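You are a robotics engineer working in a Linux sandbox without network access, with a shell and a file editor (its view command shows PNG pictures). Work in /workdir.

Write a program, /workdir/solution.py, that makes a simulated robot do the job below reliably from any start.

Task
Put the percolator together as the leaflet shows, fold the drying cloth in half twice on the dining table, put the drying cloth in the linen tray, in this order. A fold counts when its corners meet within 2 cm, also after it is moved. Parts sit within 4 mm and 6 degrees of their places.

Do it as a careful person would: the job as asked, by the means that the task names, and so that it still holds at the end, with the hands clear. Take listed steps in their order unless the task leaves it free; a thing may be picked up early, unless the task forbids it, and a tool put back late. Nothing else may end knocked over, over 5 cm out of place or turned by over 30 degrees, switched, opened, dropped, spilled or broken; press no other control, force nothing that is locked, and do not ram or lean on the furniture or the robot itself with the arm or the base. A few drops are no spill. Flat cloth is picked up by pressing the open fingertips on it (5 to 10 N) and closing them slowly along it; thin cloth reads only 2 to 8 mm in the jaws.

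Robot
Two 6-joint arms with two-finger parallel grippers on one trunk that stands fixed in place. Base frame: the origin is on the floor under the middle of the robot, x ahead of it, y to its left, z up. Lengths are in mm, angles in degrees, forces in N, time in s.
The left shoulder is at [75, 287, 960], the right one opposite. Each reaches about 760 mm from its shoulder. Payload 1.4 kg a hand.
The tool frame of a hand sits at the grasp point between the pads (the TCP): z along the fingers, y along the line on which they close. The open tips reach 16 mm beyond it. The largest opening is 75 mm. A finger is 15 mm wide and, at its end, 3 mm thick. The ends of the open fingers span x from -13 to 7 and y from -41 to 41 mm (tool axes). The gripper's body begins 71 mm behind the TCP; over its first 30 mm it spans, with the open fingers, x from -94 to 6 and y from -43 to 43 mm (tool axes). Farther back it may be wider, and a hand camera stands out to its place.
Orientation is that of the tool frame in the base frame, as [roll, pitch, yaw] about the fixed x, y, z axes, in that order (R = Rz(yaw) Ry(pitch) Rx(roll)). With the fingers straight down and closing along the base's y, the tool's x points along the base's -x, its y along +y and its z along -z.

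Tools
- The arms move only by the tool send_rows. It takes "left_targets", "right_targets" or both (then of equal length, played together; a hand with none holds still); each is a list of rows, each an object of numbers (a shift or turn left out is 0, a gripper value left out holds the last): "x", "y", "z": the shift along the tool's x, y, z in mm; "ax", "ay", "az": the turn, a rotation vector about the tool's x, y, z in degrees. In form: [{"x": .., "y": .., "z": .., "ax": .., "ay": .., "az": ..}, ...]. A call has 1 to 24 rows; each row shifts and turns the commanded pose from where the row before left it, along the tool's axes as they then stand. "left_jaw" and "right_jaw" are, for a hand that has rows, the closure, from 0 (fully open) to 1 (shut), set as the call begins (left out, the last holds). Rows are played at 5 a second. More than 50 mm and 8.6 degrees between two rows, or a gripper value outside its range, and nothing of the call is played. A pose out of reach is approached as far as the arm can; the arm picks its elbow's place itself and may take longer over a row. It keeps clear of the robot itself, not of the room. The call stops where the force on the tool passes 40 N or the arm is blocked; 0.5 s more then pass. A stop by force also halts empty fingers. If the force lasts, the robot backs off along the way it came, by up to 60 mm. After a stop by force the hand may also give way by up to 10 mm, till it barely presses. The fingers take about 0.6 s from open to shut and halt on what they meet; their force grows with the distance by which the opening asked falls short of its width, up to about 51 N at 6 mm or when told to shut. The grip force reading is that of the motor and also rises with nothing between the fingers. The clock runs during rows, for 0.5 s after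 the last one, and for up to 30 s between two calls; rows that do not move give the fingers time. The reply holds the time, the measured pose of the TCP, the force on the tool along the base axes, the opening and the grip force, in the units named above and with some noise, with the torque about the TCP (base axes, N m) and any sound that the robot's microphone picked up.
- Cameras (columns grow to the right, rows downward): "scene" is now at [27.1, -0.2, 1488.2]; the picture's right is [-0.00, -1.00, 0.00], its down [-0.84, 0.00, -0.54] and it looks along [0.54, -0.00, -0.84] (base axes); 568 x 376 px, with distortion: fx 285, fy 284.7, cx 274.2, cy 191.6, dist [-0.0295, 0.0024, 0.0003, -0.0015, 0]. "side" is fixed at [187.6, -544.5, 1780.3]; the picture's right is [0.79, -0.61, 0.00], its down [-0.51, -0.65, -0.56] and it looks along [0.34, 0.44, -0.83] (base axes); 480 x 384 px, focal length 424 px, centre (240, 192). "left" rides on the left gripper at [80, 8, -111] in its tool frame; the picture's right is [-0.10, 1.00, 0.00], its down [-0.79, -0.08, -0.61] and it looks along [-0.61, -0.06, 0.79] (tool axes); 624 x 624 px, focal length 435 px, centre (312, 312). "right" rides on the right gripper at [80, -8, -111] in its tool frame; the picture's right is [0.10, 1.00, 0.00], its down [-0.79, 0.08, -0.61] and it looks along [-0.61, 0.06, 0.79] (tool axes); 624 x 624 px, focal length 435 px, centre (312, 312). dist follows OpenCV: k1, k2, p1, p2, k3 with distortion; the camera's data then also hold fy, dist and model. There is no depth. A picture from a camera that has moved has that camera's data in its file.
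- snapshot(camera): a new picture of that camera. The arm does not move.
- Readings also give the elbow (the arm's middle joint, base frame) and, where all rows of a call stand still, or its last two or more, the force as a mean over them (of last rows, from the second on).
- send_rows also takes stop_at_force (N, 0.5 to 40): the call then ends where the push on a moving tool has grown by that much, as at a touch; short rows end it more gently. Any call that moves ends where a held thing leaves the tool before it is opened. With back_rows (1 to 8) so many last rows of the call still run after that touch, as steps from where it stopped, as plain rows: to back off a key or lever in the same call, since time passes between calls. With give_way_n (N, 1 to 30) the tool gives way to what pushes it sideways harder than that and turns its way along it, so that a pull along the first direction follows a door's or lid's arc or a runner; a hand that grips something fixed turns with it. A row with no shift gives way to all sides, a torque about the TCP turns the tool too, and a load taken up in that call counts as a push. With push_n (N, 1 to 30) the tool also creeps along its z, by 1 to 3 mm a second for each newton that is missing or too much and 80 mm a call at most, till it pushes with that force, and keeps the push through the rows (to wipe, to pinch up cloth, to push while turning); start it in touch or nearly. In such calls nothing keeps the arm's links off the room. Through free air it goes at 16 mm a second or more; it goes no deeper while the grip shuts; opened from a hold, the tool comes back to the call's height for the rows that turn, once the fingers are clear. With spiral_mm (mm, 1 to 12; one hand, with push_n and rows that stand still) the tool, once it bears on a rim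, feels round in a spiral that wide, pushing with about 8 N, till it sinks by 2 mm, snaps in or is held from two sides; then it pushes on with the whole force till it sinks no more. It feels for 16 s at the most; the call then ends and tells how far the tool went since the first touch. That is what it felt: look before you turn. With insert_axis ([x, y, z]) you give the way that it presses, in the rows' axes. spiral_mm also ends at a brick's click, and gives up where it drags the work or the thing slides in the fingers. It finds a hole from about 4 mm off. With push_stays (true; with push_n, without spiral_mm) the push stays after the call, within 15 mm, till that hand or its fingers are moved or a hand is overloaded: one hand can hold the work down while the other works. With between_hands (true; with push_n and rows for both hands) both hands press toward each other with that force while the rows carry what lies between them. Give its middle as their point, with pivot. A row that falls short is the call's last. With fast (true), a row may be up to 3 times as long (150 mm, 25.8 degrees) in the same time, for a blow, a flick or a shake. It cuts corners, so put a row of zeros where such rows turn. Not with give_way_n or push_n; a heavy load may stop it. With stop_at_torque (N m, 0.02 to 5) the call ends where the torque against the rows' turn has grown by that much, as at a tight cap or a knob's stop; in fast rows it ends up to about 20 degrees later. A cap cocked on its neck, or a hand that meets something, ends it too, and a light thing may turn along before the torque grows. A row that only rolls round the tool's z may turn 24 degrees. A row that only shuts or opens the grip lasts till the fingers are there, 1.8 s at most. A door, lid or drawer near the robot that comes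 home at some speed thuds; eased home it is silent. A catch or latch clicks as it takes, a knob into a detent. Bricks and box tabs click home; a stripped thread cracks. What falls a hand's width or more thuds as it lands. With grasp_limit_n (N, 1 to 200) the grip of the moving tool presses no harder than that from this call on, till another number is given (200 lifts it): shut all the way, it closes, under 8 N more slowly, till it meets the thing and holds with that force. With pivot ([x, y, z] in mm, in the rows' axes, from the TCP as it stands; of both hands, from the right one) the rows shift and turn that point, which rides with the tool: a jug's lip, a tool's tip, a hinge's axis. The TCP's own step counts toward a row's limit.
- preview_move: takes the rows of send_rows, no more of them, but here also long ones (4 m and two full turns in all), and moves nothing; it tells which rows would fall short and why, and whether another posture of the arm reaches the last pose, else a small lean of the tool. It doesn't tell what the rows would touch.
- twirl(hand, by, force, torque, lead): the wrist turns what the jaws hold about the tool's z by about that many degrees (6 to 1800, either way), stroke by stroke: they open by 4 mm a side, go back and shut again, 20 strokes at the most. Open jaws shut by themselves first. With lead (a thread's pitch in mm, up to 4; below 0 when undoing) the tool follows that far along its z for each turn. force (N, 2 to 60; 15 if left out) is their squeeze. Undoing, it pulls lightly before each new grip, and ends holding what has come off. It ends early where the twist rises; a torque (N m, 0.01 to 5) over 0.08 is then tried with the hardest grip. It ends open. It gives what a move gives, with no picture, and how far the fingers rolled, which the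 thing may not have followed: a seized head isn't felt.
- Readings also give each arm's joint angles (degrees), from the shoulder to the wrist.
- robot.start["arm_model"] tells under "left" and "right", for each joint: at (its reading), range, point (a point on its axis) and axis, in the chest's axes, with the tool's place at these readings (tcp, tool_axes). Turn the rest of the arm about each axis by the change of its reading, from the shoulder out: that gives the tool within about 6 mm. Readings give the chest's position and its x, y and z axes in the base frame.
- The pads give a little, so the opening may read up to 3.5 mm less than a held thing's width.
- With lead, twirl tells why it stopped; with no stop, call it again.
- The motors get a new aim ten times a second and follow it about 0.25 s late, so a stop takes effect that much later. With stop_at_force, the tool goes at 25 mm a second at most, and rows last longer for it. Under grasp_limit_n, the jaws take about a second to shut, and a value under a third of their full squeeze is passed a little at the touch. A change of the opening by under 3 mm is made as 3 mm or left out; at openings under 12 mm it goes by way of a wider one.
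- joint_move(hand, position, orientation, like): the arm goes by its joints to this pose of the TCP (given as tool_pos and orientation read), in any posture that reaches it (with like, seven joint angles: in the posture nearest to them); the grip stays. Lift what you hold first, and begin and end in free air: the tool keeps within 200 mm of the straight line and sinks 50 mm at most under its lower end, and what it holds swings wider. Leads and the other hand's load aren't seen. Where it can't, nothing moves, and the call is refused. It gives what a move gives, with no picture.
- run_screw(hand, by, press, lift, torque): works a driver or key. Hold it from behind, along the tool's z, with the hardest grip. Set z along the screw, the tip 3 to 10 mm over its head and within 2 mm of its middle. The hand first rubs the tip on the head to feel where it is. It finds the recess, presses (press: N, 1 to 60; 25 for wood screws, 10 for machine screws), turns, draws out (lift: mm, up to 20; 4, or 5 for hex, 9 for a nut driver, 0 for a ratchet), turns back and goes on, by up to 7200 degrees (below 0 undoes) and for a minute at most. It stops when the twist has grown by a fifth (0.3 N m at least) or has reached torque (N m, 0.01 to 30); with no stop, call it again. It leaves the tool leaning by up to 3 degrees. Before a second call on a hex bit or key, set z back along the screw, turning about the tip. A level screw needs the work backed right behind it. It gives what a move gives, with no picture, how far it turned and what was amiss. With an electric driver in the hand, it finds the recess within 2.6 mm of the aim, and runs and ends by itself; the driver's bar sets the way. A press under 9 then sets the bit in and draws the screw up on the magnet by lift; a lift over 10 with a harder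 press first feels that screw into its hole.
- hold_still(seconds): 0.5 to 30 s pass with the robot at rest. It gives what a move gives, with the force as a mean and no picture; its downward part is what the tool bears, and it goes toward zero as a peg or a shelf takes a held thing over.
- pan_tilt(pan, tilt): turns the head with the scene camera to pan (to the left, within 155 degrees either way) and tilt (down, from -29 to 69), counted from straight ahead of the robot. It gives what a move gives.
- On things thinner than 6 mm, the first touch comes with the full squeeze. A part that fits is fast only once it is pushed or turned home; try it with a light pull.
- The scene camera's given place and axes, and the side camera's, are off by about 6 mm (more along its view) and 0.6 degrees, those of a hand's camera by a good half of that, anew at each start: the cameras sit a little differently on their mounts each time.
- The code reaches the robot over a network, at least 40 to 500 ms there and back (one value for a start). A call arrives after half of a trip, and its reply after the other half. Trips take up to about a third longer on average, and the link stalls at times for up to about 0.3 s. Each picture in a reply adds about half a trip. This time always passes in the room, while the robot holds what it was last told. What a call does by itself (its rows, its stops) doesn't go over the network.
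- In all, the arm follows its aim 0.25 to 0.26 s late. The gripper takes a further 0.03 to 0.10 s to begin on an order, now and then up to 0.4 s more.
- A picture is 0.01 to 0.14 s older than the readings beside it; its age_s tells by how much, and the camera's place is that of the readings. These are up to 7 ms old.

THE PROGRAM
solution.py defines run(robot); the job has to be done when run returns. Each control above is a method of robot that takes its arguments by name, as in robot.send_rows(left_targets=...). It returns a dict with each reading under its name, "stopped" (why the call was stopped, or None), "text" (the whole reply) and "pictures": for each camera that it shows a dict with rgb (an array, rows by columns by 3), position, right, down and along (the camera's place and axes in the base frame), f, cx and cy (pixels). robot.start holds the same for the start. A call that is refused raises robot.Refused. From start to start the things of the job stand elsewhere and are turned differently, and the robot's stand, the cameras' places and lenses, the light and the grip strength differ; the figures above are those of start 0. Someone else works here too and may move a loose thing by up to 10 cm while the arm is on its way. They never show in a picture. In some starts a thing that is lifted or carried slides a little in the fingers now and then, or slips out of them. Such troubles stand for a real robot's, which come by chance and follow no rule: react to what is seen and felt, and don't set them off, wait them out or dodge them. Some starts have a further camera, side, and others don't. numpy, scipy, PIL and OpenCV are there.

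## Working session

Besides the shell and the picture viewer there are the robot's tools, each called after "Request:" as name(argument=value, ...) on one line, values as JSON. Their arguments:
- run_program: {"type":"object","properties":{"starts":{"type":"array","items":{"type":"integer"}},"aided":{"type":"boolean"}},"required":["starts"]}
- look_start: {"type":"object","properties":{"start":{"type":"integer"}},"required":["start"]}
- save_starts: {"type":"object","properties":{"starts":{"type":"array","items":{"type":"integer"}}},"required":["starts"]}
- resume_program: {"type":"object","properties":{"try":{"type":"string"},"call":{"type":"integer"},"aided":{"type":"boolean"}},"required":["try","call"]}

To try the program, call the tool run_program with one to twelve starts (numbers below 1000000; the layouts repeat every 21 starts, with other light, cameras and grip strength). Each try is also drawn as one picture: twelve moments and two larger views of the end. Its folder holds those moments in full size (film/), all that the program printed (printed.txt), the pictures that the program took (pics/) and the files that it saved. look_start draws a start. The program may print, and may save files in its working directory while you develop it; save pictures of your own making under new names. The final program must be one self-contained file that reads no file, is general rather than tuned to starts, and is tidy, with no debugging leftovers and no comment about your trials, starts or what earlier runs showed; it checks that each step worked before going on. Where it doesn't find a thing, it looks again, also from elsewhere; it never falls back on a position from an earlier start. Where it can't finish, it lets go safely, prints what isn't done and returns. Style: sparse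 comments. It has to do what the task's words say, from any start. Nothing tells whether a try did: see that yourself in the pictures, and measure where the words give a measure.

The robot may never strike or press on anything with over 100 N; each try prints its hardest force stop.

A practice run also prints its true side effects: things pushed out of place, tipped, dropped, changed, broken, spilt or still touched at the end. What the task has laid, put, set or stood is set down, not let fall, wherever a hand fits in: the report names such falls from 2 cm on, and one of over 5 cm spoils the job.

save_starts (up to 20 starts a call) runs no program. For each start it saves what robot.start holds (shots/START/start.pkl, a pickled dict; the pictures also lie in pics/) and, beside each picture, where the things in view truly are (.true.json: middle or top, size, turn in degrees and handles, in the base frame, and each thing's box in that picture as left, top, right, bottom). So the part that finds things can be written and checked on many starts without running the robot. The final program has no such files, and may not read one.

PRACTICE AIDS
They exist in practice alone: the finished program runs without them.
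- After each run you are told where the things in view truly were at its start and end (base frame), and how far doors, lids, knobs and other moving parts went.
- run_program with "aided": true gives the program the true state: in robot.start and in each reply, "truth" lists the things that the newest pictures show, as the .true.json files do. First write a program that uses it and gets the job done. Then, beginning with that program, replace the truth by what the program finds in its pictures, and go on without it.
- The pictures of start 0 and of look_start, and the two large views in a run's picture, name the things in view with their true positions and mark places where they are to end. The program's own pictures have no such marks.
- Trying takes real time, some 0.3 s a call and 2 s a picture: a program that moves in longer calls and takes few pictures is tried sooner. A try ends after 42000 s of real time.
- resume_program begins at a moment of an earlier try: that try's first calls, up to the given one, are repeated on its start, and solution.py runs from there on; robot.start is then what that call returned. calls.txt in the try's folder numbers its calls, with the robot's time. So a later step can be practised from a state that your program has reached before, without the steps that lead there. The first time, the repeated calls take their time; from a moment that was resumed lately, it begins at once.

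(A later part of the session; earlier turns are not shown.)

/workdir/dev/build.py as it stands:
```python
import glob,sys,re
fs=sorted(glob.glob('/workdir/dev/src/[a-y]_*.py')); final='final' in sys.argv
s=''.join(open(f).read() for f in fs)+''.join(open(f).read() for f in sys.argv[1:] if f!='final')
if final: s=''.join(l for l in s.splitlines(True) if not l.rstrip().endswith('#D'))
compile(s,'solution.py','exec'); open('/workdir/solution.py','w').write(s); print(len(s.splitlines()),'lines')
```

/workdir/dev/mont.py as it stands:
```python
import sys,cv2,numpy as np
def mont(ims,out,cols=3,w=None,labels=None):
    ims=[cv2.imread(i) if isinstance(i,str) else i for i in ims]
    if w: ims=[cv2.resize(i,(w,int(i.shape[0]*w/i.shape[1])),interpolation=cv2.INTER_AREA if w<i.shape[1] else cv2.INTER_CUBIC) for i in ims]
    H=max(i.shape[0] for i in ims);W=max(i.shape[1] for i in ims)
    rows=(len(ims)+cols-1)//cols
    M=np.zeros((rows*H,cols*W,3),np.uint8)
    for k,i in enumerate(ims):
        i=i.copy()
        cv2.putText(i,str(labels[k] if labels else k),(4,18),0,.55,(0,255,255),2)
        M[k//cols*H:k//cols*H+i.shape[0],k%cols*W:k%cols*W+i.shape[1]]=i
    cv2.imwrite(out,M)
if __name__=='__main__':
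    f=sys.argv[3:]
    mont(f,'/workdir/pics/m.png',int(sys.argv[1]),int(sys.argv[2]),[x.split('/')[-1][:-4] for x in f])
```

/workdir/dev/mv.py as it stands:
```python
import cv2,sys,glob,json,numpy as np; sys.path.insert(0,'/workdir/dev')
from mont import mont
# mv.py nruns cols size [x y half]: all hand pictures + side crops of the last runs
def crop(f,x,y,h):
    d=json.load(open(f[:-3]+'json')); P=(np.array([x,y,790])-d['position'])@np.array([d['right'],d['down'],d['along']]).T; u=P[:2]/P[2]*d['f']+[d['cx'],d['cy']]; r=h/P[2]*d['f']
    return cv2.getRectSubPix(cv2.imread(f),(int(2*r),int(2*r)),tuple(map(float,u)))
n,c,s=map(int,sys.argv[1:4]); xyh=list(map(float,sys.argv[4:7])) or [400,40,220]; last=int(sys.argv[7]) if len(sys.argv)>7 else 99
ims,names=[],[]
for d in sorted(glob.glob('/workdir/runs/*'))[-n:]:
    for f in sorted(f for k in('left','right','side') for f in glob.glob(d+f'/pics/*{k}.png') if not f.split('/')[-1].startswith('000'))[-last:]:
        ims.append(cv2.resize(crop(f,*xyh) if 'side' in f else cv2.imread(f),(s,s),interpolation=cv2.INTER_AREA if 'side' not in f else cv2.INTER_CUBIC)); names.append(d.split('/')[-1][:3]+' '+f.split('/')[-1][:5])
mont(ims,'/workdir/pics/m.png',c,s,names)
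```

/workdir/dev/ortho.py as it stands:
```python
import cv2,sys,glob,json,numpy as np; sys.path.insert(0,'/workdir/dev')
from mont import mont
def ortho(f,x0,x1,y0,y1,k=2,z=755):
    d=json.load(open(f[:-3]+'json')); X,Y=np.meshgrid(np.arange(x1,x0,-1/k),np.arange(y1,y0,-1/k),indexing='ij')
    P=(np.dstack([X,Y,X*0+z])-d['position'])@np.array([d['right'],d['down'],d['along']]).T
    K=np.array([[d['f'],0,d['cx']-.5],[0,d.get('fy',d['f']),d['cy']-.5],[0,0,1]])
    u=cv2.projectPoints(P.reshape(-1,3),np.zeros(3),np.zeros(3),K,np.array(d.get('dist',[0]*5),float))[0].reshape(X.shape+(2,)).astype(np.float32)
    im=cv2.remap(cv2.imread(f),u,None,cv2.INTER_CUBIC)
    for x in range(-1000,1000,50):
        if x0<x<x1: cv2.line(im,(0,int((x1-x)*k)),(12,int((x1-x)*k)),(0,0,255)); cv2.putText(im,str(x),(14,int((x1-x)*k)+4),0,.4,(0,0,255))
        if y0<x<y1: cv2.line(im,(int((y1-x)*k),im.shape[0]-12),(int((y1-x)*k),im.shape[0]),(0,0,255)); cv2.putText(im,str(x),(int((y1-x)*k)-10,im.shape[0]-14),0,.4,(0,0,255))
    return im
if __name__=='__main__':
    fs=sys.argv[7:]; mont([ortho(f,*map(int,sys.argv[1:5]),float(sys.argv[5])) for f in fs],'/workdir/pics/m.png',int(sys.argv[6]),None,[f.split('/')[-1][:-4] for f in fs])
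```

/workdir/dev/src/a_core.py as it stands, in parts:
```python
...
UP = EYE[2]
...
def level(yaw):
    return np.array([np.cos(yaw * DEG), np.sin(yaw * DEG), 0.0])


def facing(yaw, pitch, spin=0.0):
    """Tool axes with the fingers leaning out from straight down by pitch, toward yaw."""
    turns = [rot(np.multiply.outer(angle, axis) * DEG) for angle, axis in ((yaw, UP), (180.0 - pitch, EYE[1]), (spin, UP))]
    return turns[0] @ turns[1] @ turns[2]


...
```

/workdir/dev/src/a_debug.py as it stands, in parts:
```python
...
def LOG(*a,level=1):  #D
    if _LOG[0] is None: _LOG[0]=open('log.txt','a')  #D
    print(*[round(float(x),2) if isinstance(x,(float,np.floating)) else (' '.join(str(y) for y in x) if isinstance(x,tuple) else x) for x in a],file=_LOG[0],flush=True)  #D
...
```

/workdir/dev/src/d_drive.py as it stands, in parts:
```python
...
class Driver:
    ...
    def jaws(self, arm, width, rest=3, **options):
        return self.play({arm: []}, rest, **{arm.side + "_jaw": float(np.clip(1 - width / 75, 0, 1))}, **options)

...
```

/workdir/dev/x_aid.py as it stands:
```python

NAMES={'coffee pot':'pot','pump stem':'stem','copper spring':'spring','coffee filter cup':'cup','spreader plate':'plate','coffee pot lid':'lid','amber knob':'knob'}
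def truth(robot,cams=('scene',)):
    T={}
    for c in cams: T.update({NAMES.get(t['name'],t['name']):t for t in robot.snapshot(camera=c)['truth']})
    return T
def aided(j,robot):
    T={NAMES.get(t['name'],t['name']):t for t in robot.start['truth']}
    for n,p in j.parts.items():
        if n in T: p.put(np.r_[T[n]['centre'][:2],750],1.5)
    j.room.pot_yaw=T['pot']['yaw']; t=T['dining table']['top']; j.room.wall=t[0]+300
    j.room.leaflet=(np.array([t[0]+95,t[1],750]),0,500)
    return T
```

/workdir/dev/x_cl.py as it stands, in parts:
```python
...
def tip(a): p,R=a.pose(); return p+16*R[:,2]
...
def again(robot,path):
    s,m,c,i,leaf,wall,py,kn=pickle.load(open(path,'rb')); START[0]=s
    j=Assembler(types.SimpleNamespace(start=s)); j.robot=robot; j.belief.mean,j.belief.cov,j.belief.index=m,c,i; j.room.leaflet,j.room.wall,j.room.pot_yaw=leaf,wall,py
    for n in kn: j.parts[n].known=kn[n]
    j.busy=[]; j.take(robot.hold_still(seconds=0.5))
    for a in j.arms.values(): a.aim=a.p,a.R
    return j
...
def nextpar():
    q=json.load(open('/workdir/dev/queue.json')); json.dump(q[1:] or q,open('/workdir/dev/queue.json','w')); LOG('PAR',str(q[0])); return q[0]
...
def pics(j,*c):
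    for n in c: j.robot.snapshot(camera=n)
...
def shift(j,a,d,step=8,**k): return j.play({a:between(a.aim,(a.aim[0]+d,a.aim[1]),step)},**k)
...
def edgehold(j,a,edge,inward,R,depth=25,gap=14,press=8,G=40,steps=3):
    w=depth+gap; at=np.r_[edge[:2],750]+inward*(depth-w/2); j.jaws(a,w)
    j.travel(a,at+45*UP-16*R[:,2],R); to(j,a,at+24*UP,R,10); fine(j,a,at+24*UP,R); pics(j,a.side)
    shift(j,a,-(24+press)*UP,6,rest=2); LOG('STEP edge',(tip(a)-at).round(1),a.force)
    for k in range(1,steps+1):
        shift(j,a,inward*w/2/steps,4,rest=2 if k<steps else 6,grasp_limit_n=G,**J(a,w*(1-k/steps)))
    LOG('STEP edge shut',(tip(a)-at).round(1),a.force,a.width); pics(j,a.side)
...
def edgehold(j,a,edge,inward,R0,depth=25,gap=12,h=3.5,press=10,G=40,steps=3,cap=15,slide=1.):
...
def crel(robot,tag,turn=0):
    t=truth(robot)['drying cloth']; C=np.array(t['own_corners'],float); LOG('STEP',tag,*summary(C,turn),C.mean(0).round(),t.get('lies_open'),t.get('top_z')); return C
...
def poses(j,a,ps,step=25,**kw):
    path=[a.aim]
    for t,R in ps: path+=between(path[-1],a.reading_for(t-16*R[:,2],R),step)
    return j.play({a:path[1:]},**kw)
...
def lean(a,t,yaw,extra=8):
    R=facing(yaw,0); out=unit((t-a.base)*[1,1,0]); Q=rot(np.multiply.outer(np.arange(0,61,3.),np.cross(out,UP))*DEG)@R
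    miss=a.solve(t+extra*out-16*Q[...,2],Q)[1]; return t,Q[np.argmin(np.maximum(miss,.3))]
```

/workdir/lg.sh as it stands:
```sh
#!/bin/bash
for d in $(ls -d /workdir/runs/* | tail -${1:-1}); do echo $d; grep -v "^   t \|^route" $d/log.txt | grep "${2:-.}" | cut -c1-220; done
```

```bash
cd /workdir; ./lg.sh 3 "SHORT\|STEP\|RESULT"; python3 dev/mv.py 3 6 300 430 10 170
```

```text
/workdir/runs/068_start2
STEP turned x [-6  2  6 15] y [-155 -151  -16  -17] z [ 3  1 59 57]
STEP -10 80 165 70 2.1 -11.0 81.0 158.0 x [ -4   4 -22  -9] y [-2  2 39 45] z [ 3  1 35 31]
STEP 5 75 125 75 2.1 5.0 76.0 116.0 x [ -3   4 -28 -11] y [-2  2 23 29] z [3 1 2 1]
STEP 50 65 75 78 2.1 48.0 67.0 69.0 x [ -3   4 -30 -12] y [-2  2 24 28] z [3 1 1 2]
STEP 100 55 22 78 2.1 101.0 54.0 22.0 x [ -3   4 -21 -11] y [-2  2 16 31] z [3 1 1 2]
STEP servo 10.0 -19.0 0.0 112.0 38.0 20.0 x [ -3   4 -13  -3] y [-2  2 21 36] z [3 1 1 2]
SHORT left hand out of reach, approached as far as the arm can: row 2 (row 2: the arm can't take that pose from this posture; short by 9.0 mm and 0.0 degrees)
STEP servo 5.0 -23.0 0.0 113.0 30.0 19.0 x [ -3   4 -12  -1] y [-2  2 20 36] z [3 1 1 3]
SHORT left hand out of reach, approached as far as the arm can: row 1 (row 1: the arm can't take that pose from this posture; short by 7.0 mm and 0.0 degrees)
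STEP servo 4.0 -22.0 0.0 112.0 29.0 19.0 x [ -3   4 -12  -1] y [-2  2 20 36] z [3 1 1 3]
STEP laid 38 [[0, -16], [7, -12], [-9, 6], [2, 22]] [3, 1, 1, 3] [359. -81. 752.] 0.24 800.0
SHORT left hand out of reach, approached as far as the arm can: row 2 (row 2: joint 4 at its end (1 is at the shoulder); short by 18.0 mm and 0.0 degrees)
STEP free 37 [[1, -15], [8, -11], [-10, 3], [1, 22]] [3, 1, 1, 2] [358. -83. 752.] 0.25 797.0
/workdir/runs/069_start2
STEP turned x [-6  2  6 16] y [-155 -151  -17  -18] z [ 3  1 60 57]
STEP -30 100 165 70 2.1 -30.0 101.0 156.0 x [ -4   4 -41 -30] y [-2  2 58 61] z [ 3  1 33 30]
STEP -10 90 130 75 2.1 -11.0 91.0 121.0 x [ -3   4 -42  -4] y [-2  2 38 35] z [3 1 6 5]
STEP 50 70 95 78 2.1 49.0 70.0 89.0 x [ -3   4 -33  -5] y [-2  2 26 35] z [3 1 1 2]
STEP 105 50 22 78 2.1 105.0 51.0 21.0 x [ -3   4 -20  -8] y [-3  2 28 39] z [3 1 1 2]
SHORT left hand out of reach, approached as far as the arm can: row 4 (row 4: the arm can't take that pose from this posture; short by 7.0 mm and 0.0 degrees)
STEP servo 9.0 -27.0 0.0 114.0 32.0 21.0 x [  2   9 -12   1] y [-6 -2 20 35] z [3 1 1 2]
SHORT left hand out of reach, approached as far as the arm can: row 1 (row 1: the arm can't take that pose from this posture; short by 6.0 mm and 0.0 degrees)
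STEP servo 7.0 -25.0 0.0 113.0 31.0 19.0 x [  2   9 -12   1] y [-6 -2 19 36] z [3 1 1 1]
SHORT left hand out of reach, approached as far as the arm can: row 1 (row 1: the arm can't take that pose from this posture; short by 6.0 mm and 0.0 degrees)
STEP servo 7.0 -25.0 0.0 113.0 30.0 20.0 x [  1   9 -13   1] y [-6 -2 19 36] z [3 1 1 1]
STEP laid 42 [[2, -18], [10, -14], [-12, 7], [2, 24]] [3, 1, 1, 1] [362. -83. 752.] 0.27 785.0
SHORT left hand out of reach, approached as far as the arm can: row 2 (row 2: the arm can't take that pose from this posture; short by 18.0 mm and 0.0 degrees)
STEP free 41 [[2, -17], [9, -13], [-13, 5], [1, 24]] [3, 1, 1, 1] [362. -84. 752.] 0.27 789.0
/workdir/runs/070_start2
STEP turned x [-6  2  5 14] y [-156 -153  -17  -17] z [ 3  1 60 58]
STEP 10 70 165 70 2.1 9.0 72.0 159.0 x [-4  4 -4  3] y [-2  2 26 35] z [ 3  1 36 32]
STEP 25 65 125 75 2.1 24.0 65.0 119.0 x [-4  4 23 24] y [-3  2 17 28] z [3 1 4 4]
STEP 70 55 70 78 2.1 70.0 56.0 66.0 x [-4  4 22 22] y [-3  2 14 25] z [3 1 6 4]
STEP 115 45 20 78 2.1 117.0 43.0 19.0 x [-4  4 23 22] y [-3  2 11 28] z [3 1 5 4]
STEP servo -14.0 -16.0 0.0 105.0 29.0 16.0 x [-5  2 20 21] y [-2  3  6 28] z [3 1 5 4]
STEP servo -14.0 -13.0 0.0 93.0 19.0 15.0 x [-18 -10   8   9] y [-9 -5 -2 21] z [3 1 4 4]
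SHORT left hand out of reach, approached as far as the arm can: row 3 (row 3: joint 6 at its end (1 is at the shoulder); short by 7.0 mm and 0.0 degrees)
STEP servo -14.0 -12.0 0.0 84.0 11.0 15.0 x [-27 -20  -2   0] y [-15 -11 -10  13] z [3 1 4 4]
STEP laid 39 [[-15, -9], [-8, -5], [10, -4], [12, 19]] [3, 1, 4, 4] [ 350. -102.  753.] 0.25 793.0
STEP free 38 [[-14, -10], [-6, -6], [8, -4], [12, 18]] [3, 1, 4, 4] [ 348. -102.  753.] 0.26 795.0
```

View /workdir/pics/m.png

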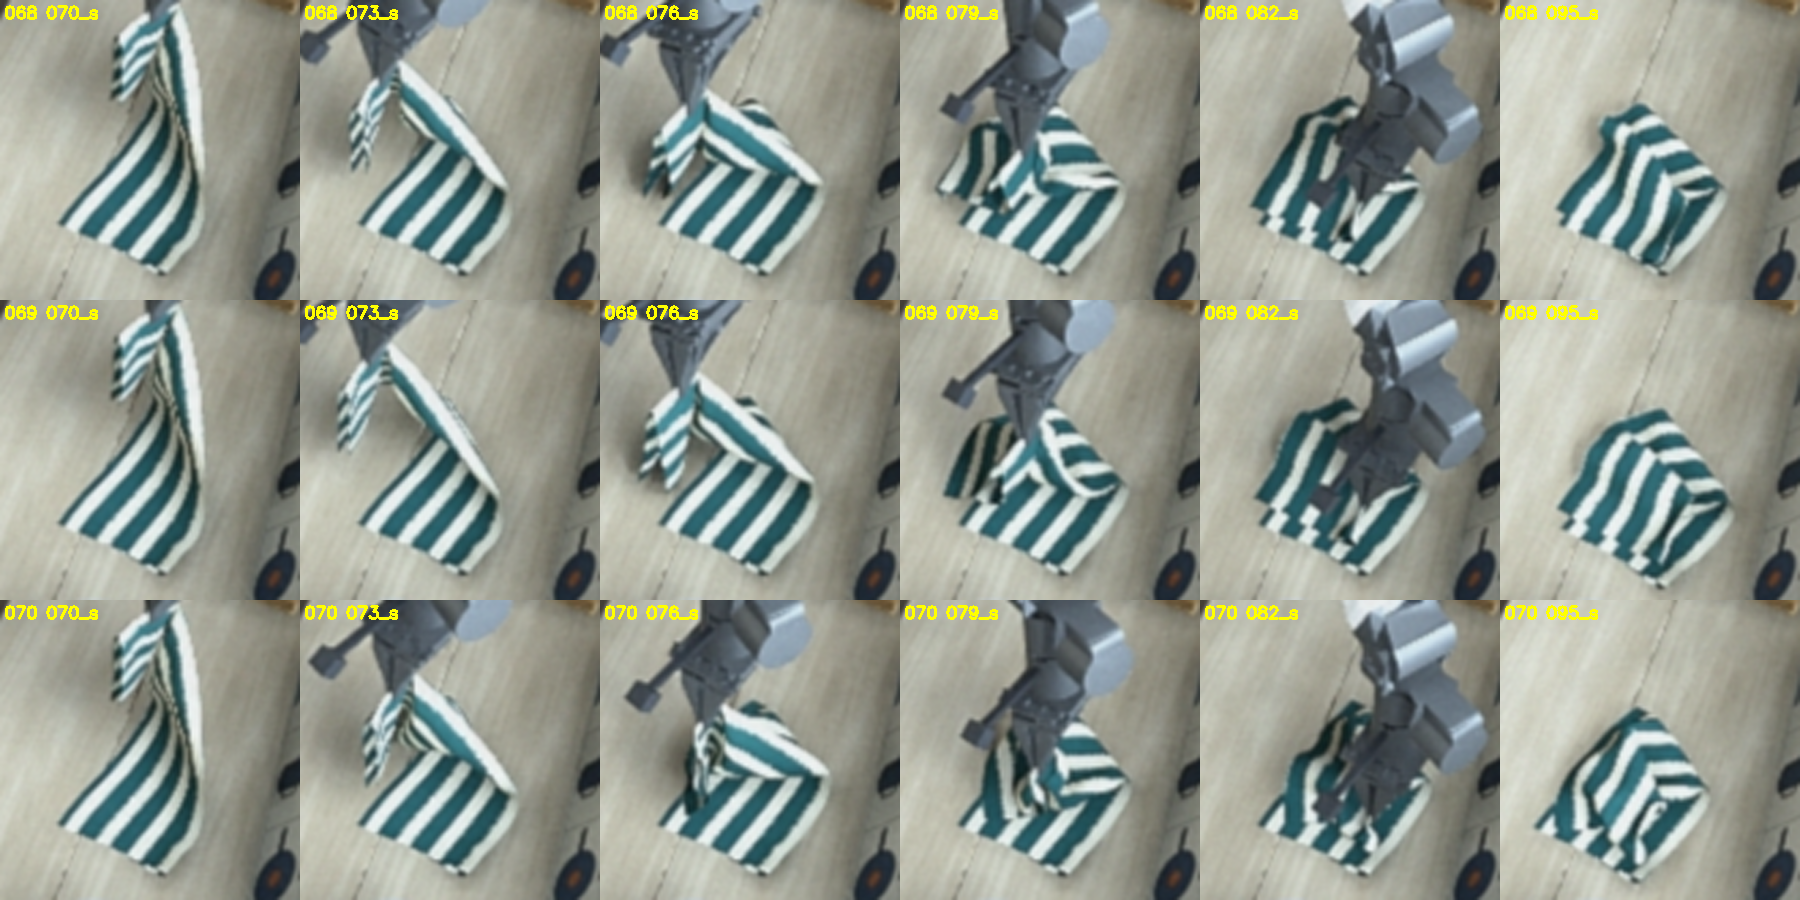

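```bash
cd /workdir; for r in 058 059; do grep "STEP\|PAR" runs/${r}_start2/log.txt | cut -c1-200; done; grep -l "strip.pkl" dev/x1[0-9].py; cat dev/x13.py
```

```text
PAR {}
STEP pressed [-0.6  0.4  1.5] [-0.9  0.4  7. ]
STEP pinched [ 1.3 -1.9  1.7] [-1.5  0.5  5.6] WIDTH 3.9
STEP K x [17 19 21 16] y [-190 -184  183  179] z [3 1 1 2]
STEP -10.0 0.0 60.0 3.9 x [-90 -88 -86 -90] y [-187 -182  184  179] z [3 1 1 2]
STEP -40.0 1.0 130.0 3.9 x [-64 -62 -41 -46] y [-122 -117  123  120] z [3 1 1 2]
STEP -100.0 3.0 265.0 3.9 x [-40 -43  18 -17] y [-7 -1  1 15] z [58 57 52 53]
STEP -81.0 -76.0 265.0 3.9 x [-25 -20  39   5] y [-4  3  6 20] z [58 57 60 57]
STEP -81.0 -66.0 215.0 3.9 x [-52 -44  14 -21] y [-17  -9   2  16] z [13 11  6  7]
STEP -79.0 4.0 145.0 3.9 x [-75 -61  10 -38] y [-79 -77 -65 -40] z [2 1 1 1]
STEP -74.0 174.0 12.0 3.9 x [-59 -56  10 -30] y [-203 -196 -199 -165] z [2 1 1 1]
STEP RESULT 69 [[-26, -13], [-22, -5], [44, -8], [4, 27]] [2, 1, 1, 1] [360.  18. 751.] 0.29 779.0
PAR {'w': 74, 'kx': 105}
STEP pressed [ 1.6 -1.   1.9] [ 0.6 -1.   6.7]
STEP pinched [ 2.7 -1.7  2.1] [-1.2  0.8  5. ] WIDTH 3.3
STEP K x [16 18 59 55] y [-188 -183  190  185] z [3 1 1 2]
STEP -10.0 0.0 60.0 3.3 x [-79 -77 -40 -45] y [-183 -177  187  182] z [3 1 1 2]
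STEP -40.0 1.0 130.0 3.3 x [-70 -68 -31 -36] y [-117 -112  124  119] z [3 1 1 2]
STEP -100.0 3.0 265.0 3.0 x [-79 -62  22  -8] y [-12  -7   5   7] z [75 68 53 63]
STEP -69.0 -76.0 265.0 3.0 x [-38 -17  63  34] y [-4 -1 11  7] z [64 62 67 71]
STEP -69.0 -66.0 215.0 3.0 x [-61 -41  41  10] y [-22 -19  -4  -6] z [22 17 12 20]
STEP -67.0 4.0 145.0 3.0 x [-97 -81  27 -23] y [-46 -55 -65 -54] z [1 1 1 1]
STEP -62.0 174.0 12.0 3.3 x [-108  -92    3  -37] y [-176 -179 -194 -173] z [1 1 1 1]
STEP RESULT 112 [[-49, 6], [-34, 3], [61, -15], [22, 7]] [2, 1, 1, 1] [336.  27. 751.] 0.31 781.0
dev/x10.py
dev/x11.py
dev/x12.py
dev/x14.py
dev/x15.py
dev/x16.py
def crel(robot,tag,turn=0):
    t=truth(robot)['drying cloth']; C=np.array(t['own_corners'],float); LOG('STEP',tag,*summary(C,turn),C.mean(0).round(),t.get('lies_open'),t.get('top_z')); return C
def reach(j,a,t,yaw,step=30,lean=0):
    R=facing(yaw,0); out=unit((t-a.base)*[1,1,0])
    for p in range(0,61,5):
        Q=rot(np.cross(out,UP)*p*DEG)@R
        if a.solve(t+8*out-16*Q[:,2],Q)[1]<.3: break
    return to(j,a,t,Q,step)
def run(robot):
    j=again(robot,'/workdir/runs/041_start2/square.pkl'); L,Rr=j.left,j.right; P=nextpar()
    crel(robot,'start'); V=lambda x,y,z=0: np.array([x,y,750.+z]); T=V(417,411); tx=level(-9); ty=level(81)
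    if P['m']=='C':
        pinch2(j,L,V(484,148,6),facing(-9,5),70,depth=18); crel(robot,'pinched'); pics(j,'left','side'); t=tip(L)
        reach(j,L,t+120*UP,-9); reach(j,L,V(420,200,270),-9); crel(robot,'hang'); pics(j,'side')
        d=level(136); A=T+8*UP-125*d; reach(j,L,A+275*UP,81); crel(robot,'hang'); pics(j,'side')
        for s,h in((15,225),(90,150),(255,14)): reach(j,L,A+s*d+h*UP,81); crel(robot,(s,h))
    if P['m']=='mid':
        pinch2(j,L,V(440,158,6),facing(-9,0),74,depth=18); crel(robot,'pinched'); pics(j,'left','side'); t=tip(L)
        reach(j,L,t+120*UP,-9); reach(j,L,V(420,200,240),-9); crel(robot,'hang'); pics(j,'side')
        A=T+8*UP+105*tx; reach(j,L,A+225*UP,81); crel(robot,'hang'); pics(j,'side')
        for s,h in((10,170),(75,110),(205,14)): reach(j,L,A-s*tx+h*UP,81); crel(robot,(s,h))
    if P['m']=='corner':
        pinch2(j,L,V(364,24,0),facing(42,0),74,depth=14); crel(robot,'pinched'); pics(j,'left','side'); t=tip(L)
        reach(j,L,t+120*UP+V(50,50,-750),42); reach(j,L,V(420,200,260),42); crel(robot,'hang'); pics(j,'side')
        d=level(206); A=T+8*UP-125*d; reach(j,L,A+265*UP,26); crel(robot,'hang'); pics(j,'side')
        for s,h in((15,205),(90,135),(235,14)): reach(j,L,A+s*d+h*UP,26); crel(robot,(s,h))
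    j.jaws(L,25,rest=5); shift(j,L,70*UP,15); reach(j,L,T+170*UP,-9); pics(j,'left','side'); crel(robot,'RESULT')
```

```bash
cd /workdir
cat > dev/x19.py <<'E'
def run(robot):
    j=again(robot,'/workdir/runs/041_start2/square.pkl'); L,Rr=j.left,j.right; P=nextpar()
    t=truth(robot)['drying cloth']; LOG('STEP',t['corners']); crel(robot,'start'); V=lambda x,y,z=0: np.array([x,y,750.+z]); T=V(417,411); tx=level(-9); ty=level(81)
    edgehold(j,L,V(440,P['y']),-ty,facing(-9,0),depth=P['d'],gap=14,h=P['h'],press=12); crel(robot,'held',-9); pics(j,'left','side'); t=tip(L)
    poses(j,L,[lean(L,t+40*UP+25*ty,-9)]); crel(robot,'lifted',-9); pics(j,'side')
    for s,z in((-90,50),(0,50),(78,40),(84,14)):
        poses(j,L,[lean(L,T+s*ty+z*UP,-9)],step=15); crel(robot,(s,z,L.width),-9); pics(j,'side')
    j.jaws(L,22,rest=5); shift(j,L,70*UP,15); poses(j,L,[lean(L,T+170*UP-100*tx,-9)]); pics(j,'left','side'); crel(robot,'RESULT',-9)
E
grep STEP runs/055_start2/log.txt | head -2 | cut -c1-200; ls runs/041_start2/pics | tail -4; python3 dev/ortho.py 300 600 -100 350 2 1 $(ls runs/041_start2/pics/*scene.png | tail -1)
```

```text
STEP start 42 [[0, -18], [5, -14], [2, 9], [-8, 23]] [3, 1, 2, 1] [342.   0. 752.] 0.28 777.0
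STEP pressed [ 0.6 -0.4 -0.3] [-1.4  0.2  6.3]
147_scene.json
147_scene.png
148_side.json
148_side.png
```

View /workdir/pics/m.png

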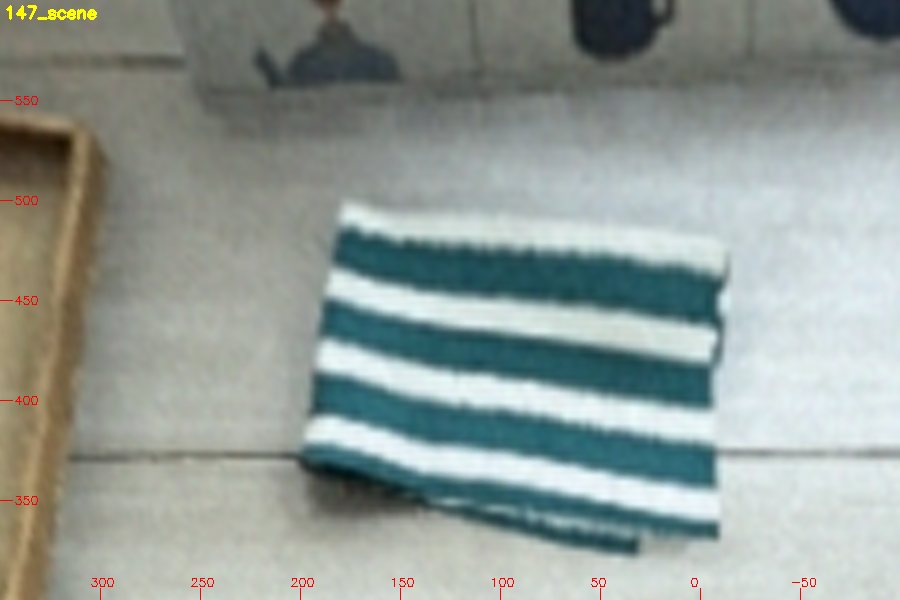

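```bash
cd /workdir; sed -i 's/V(440,P/V(432,P/' dev/x19.py; cat > dev/queue.json <<'E'
[{"y":188,"d":35,"h":0},{"y":188,"d":50,"h":0},{"y":188,"d":35,"h":5}]
E
python3 dev/build.py dev/x_aid.py dev/x_cl.py dev/x19.py
```

```text
1147 lines
```

Request:
resume_program(try="041_start2", call=124, aided=true)

```text
start 2: the program ran to its end; ended at 193 s after 40 calls; force stops 0; side effects: none; picture: runs/071_start2/film.png
truly, at the start (base frame, mm): coffee pot middle [456.0, -267.0, 807.0], turned -1.0 degrees; pump stem middle [338.0, -400.0, 815.0], turned 165.0 degrees; copper spring middle [645.0, -360.0, 760.0], turned 36.0 degrees; coffee filter cup middle [234.0, -426.0, 770.0], turned -76.0 degrees; spreader plate middle [266.0, -219.0, 757.0], turned 1.0 degrees; coffee pot lid middle [470.0, -401.0, 773.0], turned -155.0 degrees; amber knob middle [236.0, -337.0, 765.0], turned 2.0 degrees; drying cloth middle [375.0, 41.0, 751.0], its own corners [[226.0, -164.0, 751.0], [508.0, -166.0, 751.0], [517.0, 237.0, 751.0], [235.0, 239.0, 751.0]], 100% lying open; dining table top [471.0, 30.0, 750.0], turned -90.0 degrees; linen tray top [417.0, 411.0, 757.0], turned -99.0 degrees; leaflet middle [666.0, 38.0, 883.0], turned -87.0 degrees
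truly, at the end (base frame, mm): coffee pot middle [456.0, -267.0, 807.0], turned -1.0 degrees; pump stem middle [338.0, -400.0, 815.0], turned 165.0 degrees; copper spring middle [645.0, -360.0, 760.0], turned 36.0 degrees; coffee filter cup middle [234.0, -426.0, 770.0], turned -76.0 degrees; spreader plate middle [266.0, -219.0, 757.0], turned 1.0 degrees; coffee pot lid middle [470.0, -401.0, 773.0], turned -155.0 degrees; amber knob middle [236.0, -337.0, 765.0], turned 2.0 degrees; drying cloth middle [413.0, 409.0, 768.0], its own corners [[310.0, 352.0, 770.0], [334.0, 335.0, 751.0], [335.0, 356.0, 753.0], [328.0, 359.0, 756.0]], 26% lying open; dining table top [471.0, 30.0, 750.0], turned -90.0 degrees; linen tray top [424.0, 471.0, 757.0], turned -98.0 degrees; linen tray middle [424.0, 471.0, 765.0], turned -98.0 degrees
```

Request:
resume_program(try="041_start2", call=124, aided=true)

```text
start 2: the program ran to its end; ended at 192 s after 37 calls; force stops 0; side effects: none; picture: runs/072_start2/film.png
truly, at the start (base frame, mm): coffee pot middle [456.0, -267.0, 807.0], turned -1.0 degrees; pump stem middle [338.0, -400.0, 815.0], turned 165.0 degrees; copper spring middle [645.0, -360.0, 760.0], turned 36.0 degrees; coffee filter cup middle [234.0, -426.0, 770.0], turned -76.0 degrees; spreader plate middle [266.0, -219.0, 757.0], turned 1.0 degrees; coffee pot lid middle [470.0, -401.0, 773.0], turned -155.0 degrees; amber knob middle [236.0, -337.0, 765.0], turned 2.0 degrees; drying cloth middle [375.0, 41.0, 751.0], its own corners [[226.0, -164.0, 751.0], [508.0, -166.0, 751.0], [517.0, 237.0, 751.0], [235.0, 239.0, 751.0]], 100% lying open; dining table top [471.0, 30.0, 750.0], turned -90.0 degrees; linen tray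 top [417.0, 411.0, 757.0], turned -99.0 degrees; leaflet middle [666.0, 38.0, 883.0], turned -87.0 degrees
truly, at the end (base frame, mm): coffee pot middle [456.0, -267.0, 807.0], turned -1.0 degrees; pump stem middle [338.0, -400.0, 815.0], turned 165.0 degrees; copper spring middle [645.0, -360.0, 760.0], turned 36.0 degrees; coffee filter cup middle [234.0, -426.0, 770.0], turned -76.0 degrees; spreader plate middle [266.0, -219.0, 757.0], turned 1.0 degrees; coffee pot lid middle [470.0, -401.0, 773.0], turned -155.0 degrees; amber knob middle [236.0, -337.0, 765.0], turned 2.0 degrees; drying cloth middle [416.0, 413.0, 762.0], its own corners [[297.0, 373.0, 758.0], [334.0, 327.0, 761.0], [338.0, 332.0, 760.0], [331.0, 339.0, 758.0]], 29% lying open; dining table top [471.0, 30.0, 750.0], turned -90.0 degrees; linen tray top [417.0, 411.0, 757.0], turned -99.0 degrees; linen tray middle [417.0, 411.0, 765.0], turned -99.0 degrees
```

Request:
resume_program(try="041_start2", call=124, aided=true)

```text
start 2: the program ran to its end; ended at 192 s after 38 calls; force stops 0; side effects: none; picture: runs/073_start2/film.png
truly, at the start (base frame, mm): coffee pot middle [456.0, -267.0, 807.0], turned -1.0 degrees; pump stem middle [338.0, -400.0, 815.0], turned 165.0 degrees; copper spring middle [645.0, -360.0, 760.0], turned 36.0 degrees; coffee filter cup middle [234.0, -426.0, 770.0], turned -76.0 degrees; spreader plate middle [266.0, -219.0, 757.0], turned 1.0 degrees; coffee pot lid middle [470.0, -401.0, 773.0], turned -155.0 degrees; amber knob middle [236.0, -337.0, 765.0], turned 2.0 degrees; drying cloth middle [375.0, 41.0, 751.0], its own corners [[226.0, -164.0, 751.0], [508.0, -166.0, 751.0], [517.0, 237.0, 751.0], [235.0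, 239.0, 751.0]], 100% lying open; dining table top [471.0, 30.0, 750.0], turned -90.0 degrees; linen tray top [417.0, 411.0, 757.0], turned -99.0 degrees; leaflet middle [666.0, 38.0, 883.0], turned -87.0 degrees
truly, at the end (base frame, mm): coffee pot middle [456.0, -267.0, 807.0], turned -1.0 degrees; pump stem middle [338.0, -400.0, 815.0], turned 165.0 degrees; copper spring middle [645.0, -360.0, 760.0], turned 36.0 degrees; coffee filter cup middle [234.0, -426.0, 770.0], turned -76.0 degrees; spreader plate middle [266.0, -219.0, 757.0], turned 1.0 degrees; coffee pot lid middle [470.0, -401.0, 773.0], turned -155.0 degrees; amber knob middle [236.0, -337.0, 765.0], turned 2.0 degrees; drying cloth middle [424.0, 414.0, 762.0], its own corners [[327.0, 338.0, 760.0], [346.0, 324.0, 770.0], [342.0, 341.0, 760.0], [335.0, 348.0, 758.0]], 27% lying open; dining table top [471.0, 30.0, 750.0], turned -90.0 degrees; linen tray top [417.0, 411.0, 757.0], turned -99.0 degrees; linen tray middle [417.0, 411.0, 765.0], turned -99.0 degrees
```

```bash
cd /workdir; ./lg.sh 3 "SHORT\|STEP\|RESULT"; python3 dev/mv.py 3 6 280 420 300 230
```

```text
/workdir/runs/071_start2
STEP [[374.0, 190.0, 768.0], [342.0, -18.0, 753.0], [476.0, -24.0, 777.0], [506.0, 168.0, 763.0]]
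STEP start 42 [[0, -18], [5, -14], [2, 9], [-8, 23]] [3, 1, 2, 1] [342.   0. 752.] 0.28 777.0
STEP edge 0 [ 2.2 -0.6  4.9] [-1.2 -0.1  5.5]
STEP edge shut [4.5 5.4 8.6] [-0.1  1.5  1.3] WIDTH 3.9
STEP held 39 [[-11, 0], [12, -19], [6, 3], [-7, 16]] [4, 1, 2, 1] [335.   9. 752.] 0.24 792.0
STEP lifted 39 [[-11, 1], [10, -20], [6, 2], [-5, 16]] [4, 1, 2, 1] [327.  41. 752.] 0.25 817.0
STEP -90 50 3.9 36 [[-14, 4], [12, -18], [7, 1], [-5, 13]] [3, 1, 2, 1] [310. 164. 752.] 0.24 820.0
STEP 0 50 3.9 34 [[-14, 6], [9, -18], [8, -1], [-3, 13]] [3, 1, 3, 1] [309. 264. 752.] 0.25 824.0
STEP 78 40 3.9 36 [[-17, -2], [10, -16], [7, 7], [0, 11]] [21, 1, 2, 3] [327. 350. 757.] 0.24 810.0
STEP 84 14 4.2 37 [[-16, -1], [10, -13], [8, 7], [-1, 8]] [24, 1, 4, 7] [326. 350. 759.] 0.24 798.0
STEP RESULT 35 [[-17, -1], [10, -14], [7, 7], [0, 9]] [20, 1, 3, 6] [327. 350. 758.] 0.26 798.0
/workdir/runs/072_start2
STEP [[374.0, 190.0, 768.0], [342.0, -18.0, 753.0], [476.0, -24.0, 777.0], [506.0, 168.0, 763.0]]
STEP start 42 [[0, -18], [5, -14], [2, 9], [-8, 23]] [3, 1, 2, 1] [342.   0. 752.] 0.28 777.0
STEP edge 0 [1.4 0.  4.3] [-1.   0.8  7.1]
STEP edge shut [2.7 9.2 5.5] [0.2 2.  8.4] WIDTH 10.8
STEP held 39 [[1, -14], [8, -14], [2, 8], [-11, 20]] [3, 1, 2, 1] [343.   4. 752.] 0.24 791.0
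STEP lifted 45 [[-22, 9], [13, -19], [10, -1], [-2, 12]] [1, 1, 2, 1] [331.  23. 751.] 0.27 790.0
STEP -90 50 8.7 50 [[-26, 13], [13, -18], [12, -4], [0, 9]] [1, 2, 2, 1] [310. 174. 752.] 0.27 818.0
STEP 0 50 8.7 59 [[-28, 25], [11, -18], [14, -10], [3, 3]] [1, 1, 1, 1] [317. 270. 751.] 0.27 829.0
STEP 78 40 8.7 60 [[-32, 26], [11, -15], [14, -8], [6, -3]] [8, 11, 10, 8] [325. 344. 759.] 0.28 815.0
STEP 84 14 8.7 60 [[-33, 26], [11, -14], [15, -9], [7, -3]] [8, 11, 10, 8] [325. 343. 759.] 0.28 796.0
STEP RESULT 59 [[-32, 25], [11, -14], [15, -9], [7, -3]] [8, 11, 10, 8] [325. 343. 759.] 0.29 795.0
/workdir/runs/073_start2
STEP [[374.0, 190.0, 768.0], [342.0, -18.0, 753.0], [476.0, -24.0, 777.0], [506.0, 168.0, 763.0]]
STEP start 42 [[0, -18], [5, -14], [2, 9], [-8, 23]] [3, 1, 2, 1] [342.   0. 752.] 0.28 777.0
STEP edge 5 [ 1.3 -0.8  2.2] [-1.   0.3  6.6]
STEP edge shut [6.3 0.7 3.8] [1.6 2.  7. ] WIDTH 4.2
STEP held 37 [[-6, -9], [9, -14], [4, 5], [-8, 18]] [4, 1, 2, 1] [334.  10. 752.] 0.25 790.0
STEP lifted 38 [[-8, -2], [10, -17], [5, 3], [-7, 16]] [4, 1, 2, 1] [331.  32. 752.] 0.25 795.0
STEP -90 50 3.9 38 [[-8, -3], [11, -17], [5, 4], [-8, 16]] [4, 1, 2, 1] [324. 169. 752.] 0.24 821.0
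STEP 0 50 3.9 30 [[-9, 0], [10, -15], [4, 3], [-5, 11]] [2, 1, 1, 1] [328. 266. 751.] 0.23 822.0
STEP 78 40 3.9 29 [[-11, -1], [11, -12], [4, 4], [-4, 9]] [10, 20, 10, 8] [338. 338. 762.] 0.24 812.0
STEP 84 14 3.9 29 [[-11, -1], [11, -12], [4, 4], [-4, 9]] [10, 20, 10, 8] [338. 338. 762.] 0.25 792.0
STEP RESULT 29 [[-10, -1], [11, -12], [4, 4], [-4, 10]] [10, 20, 10, 8] [338. 338. 762.] 0.27 788.0
```

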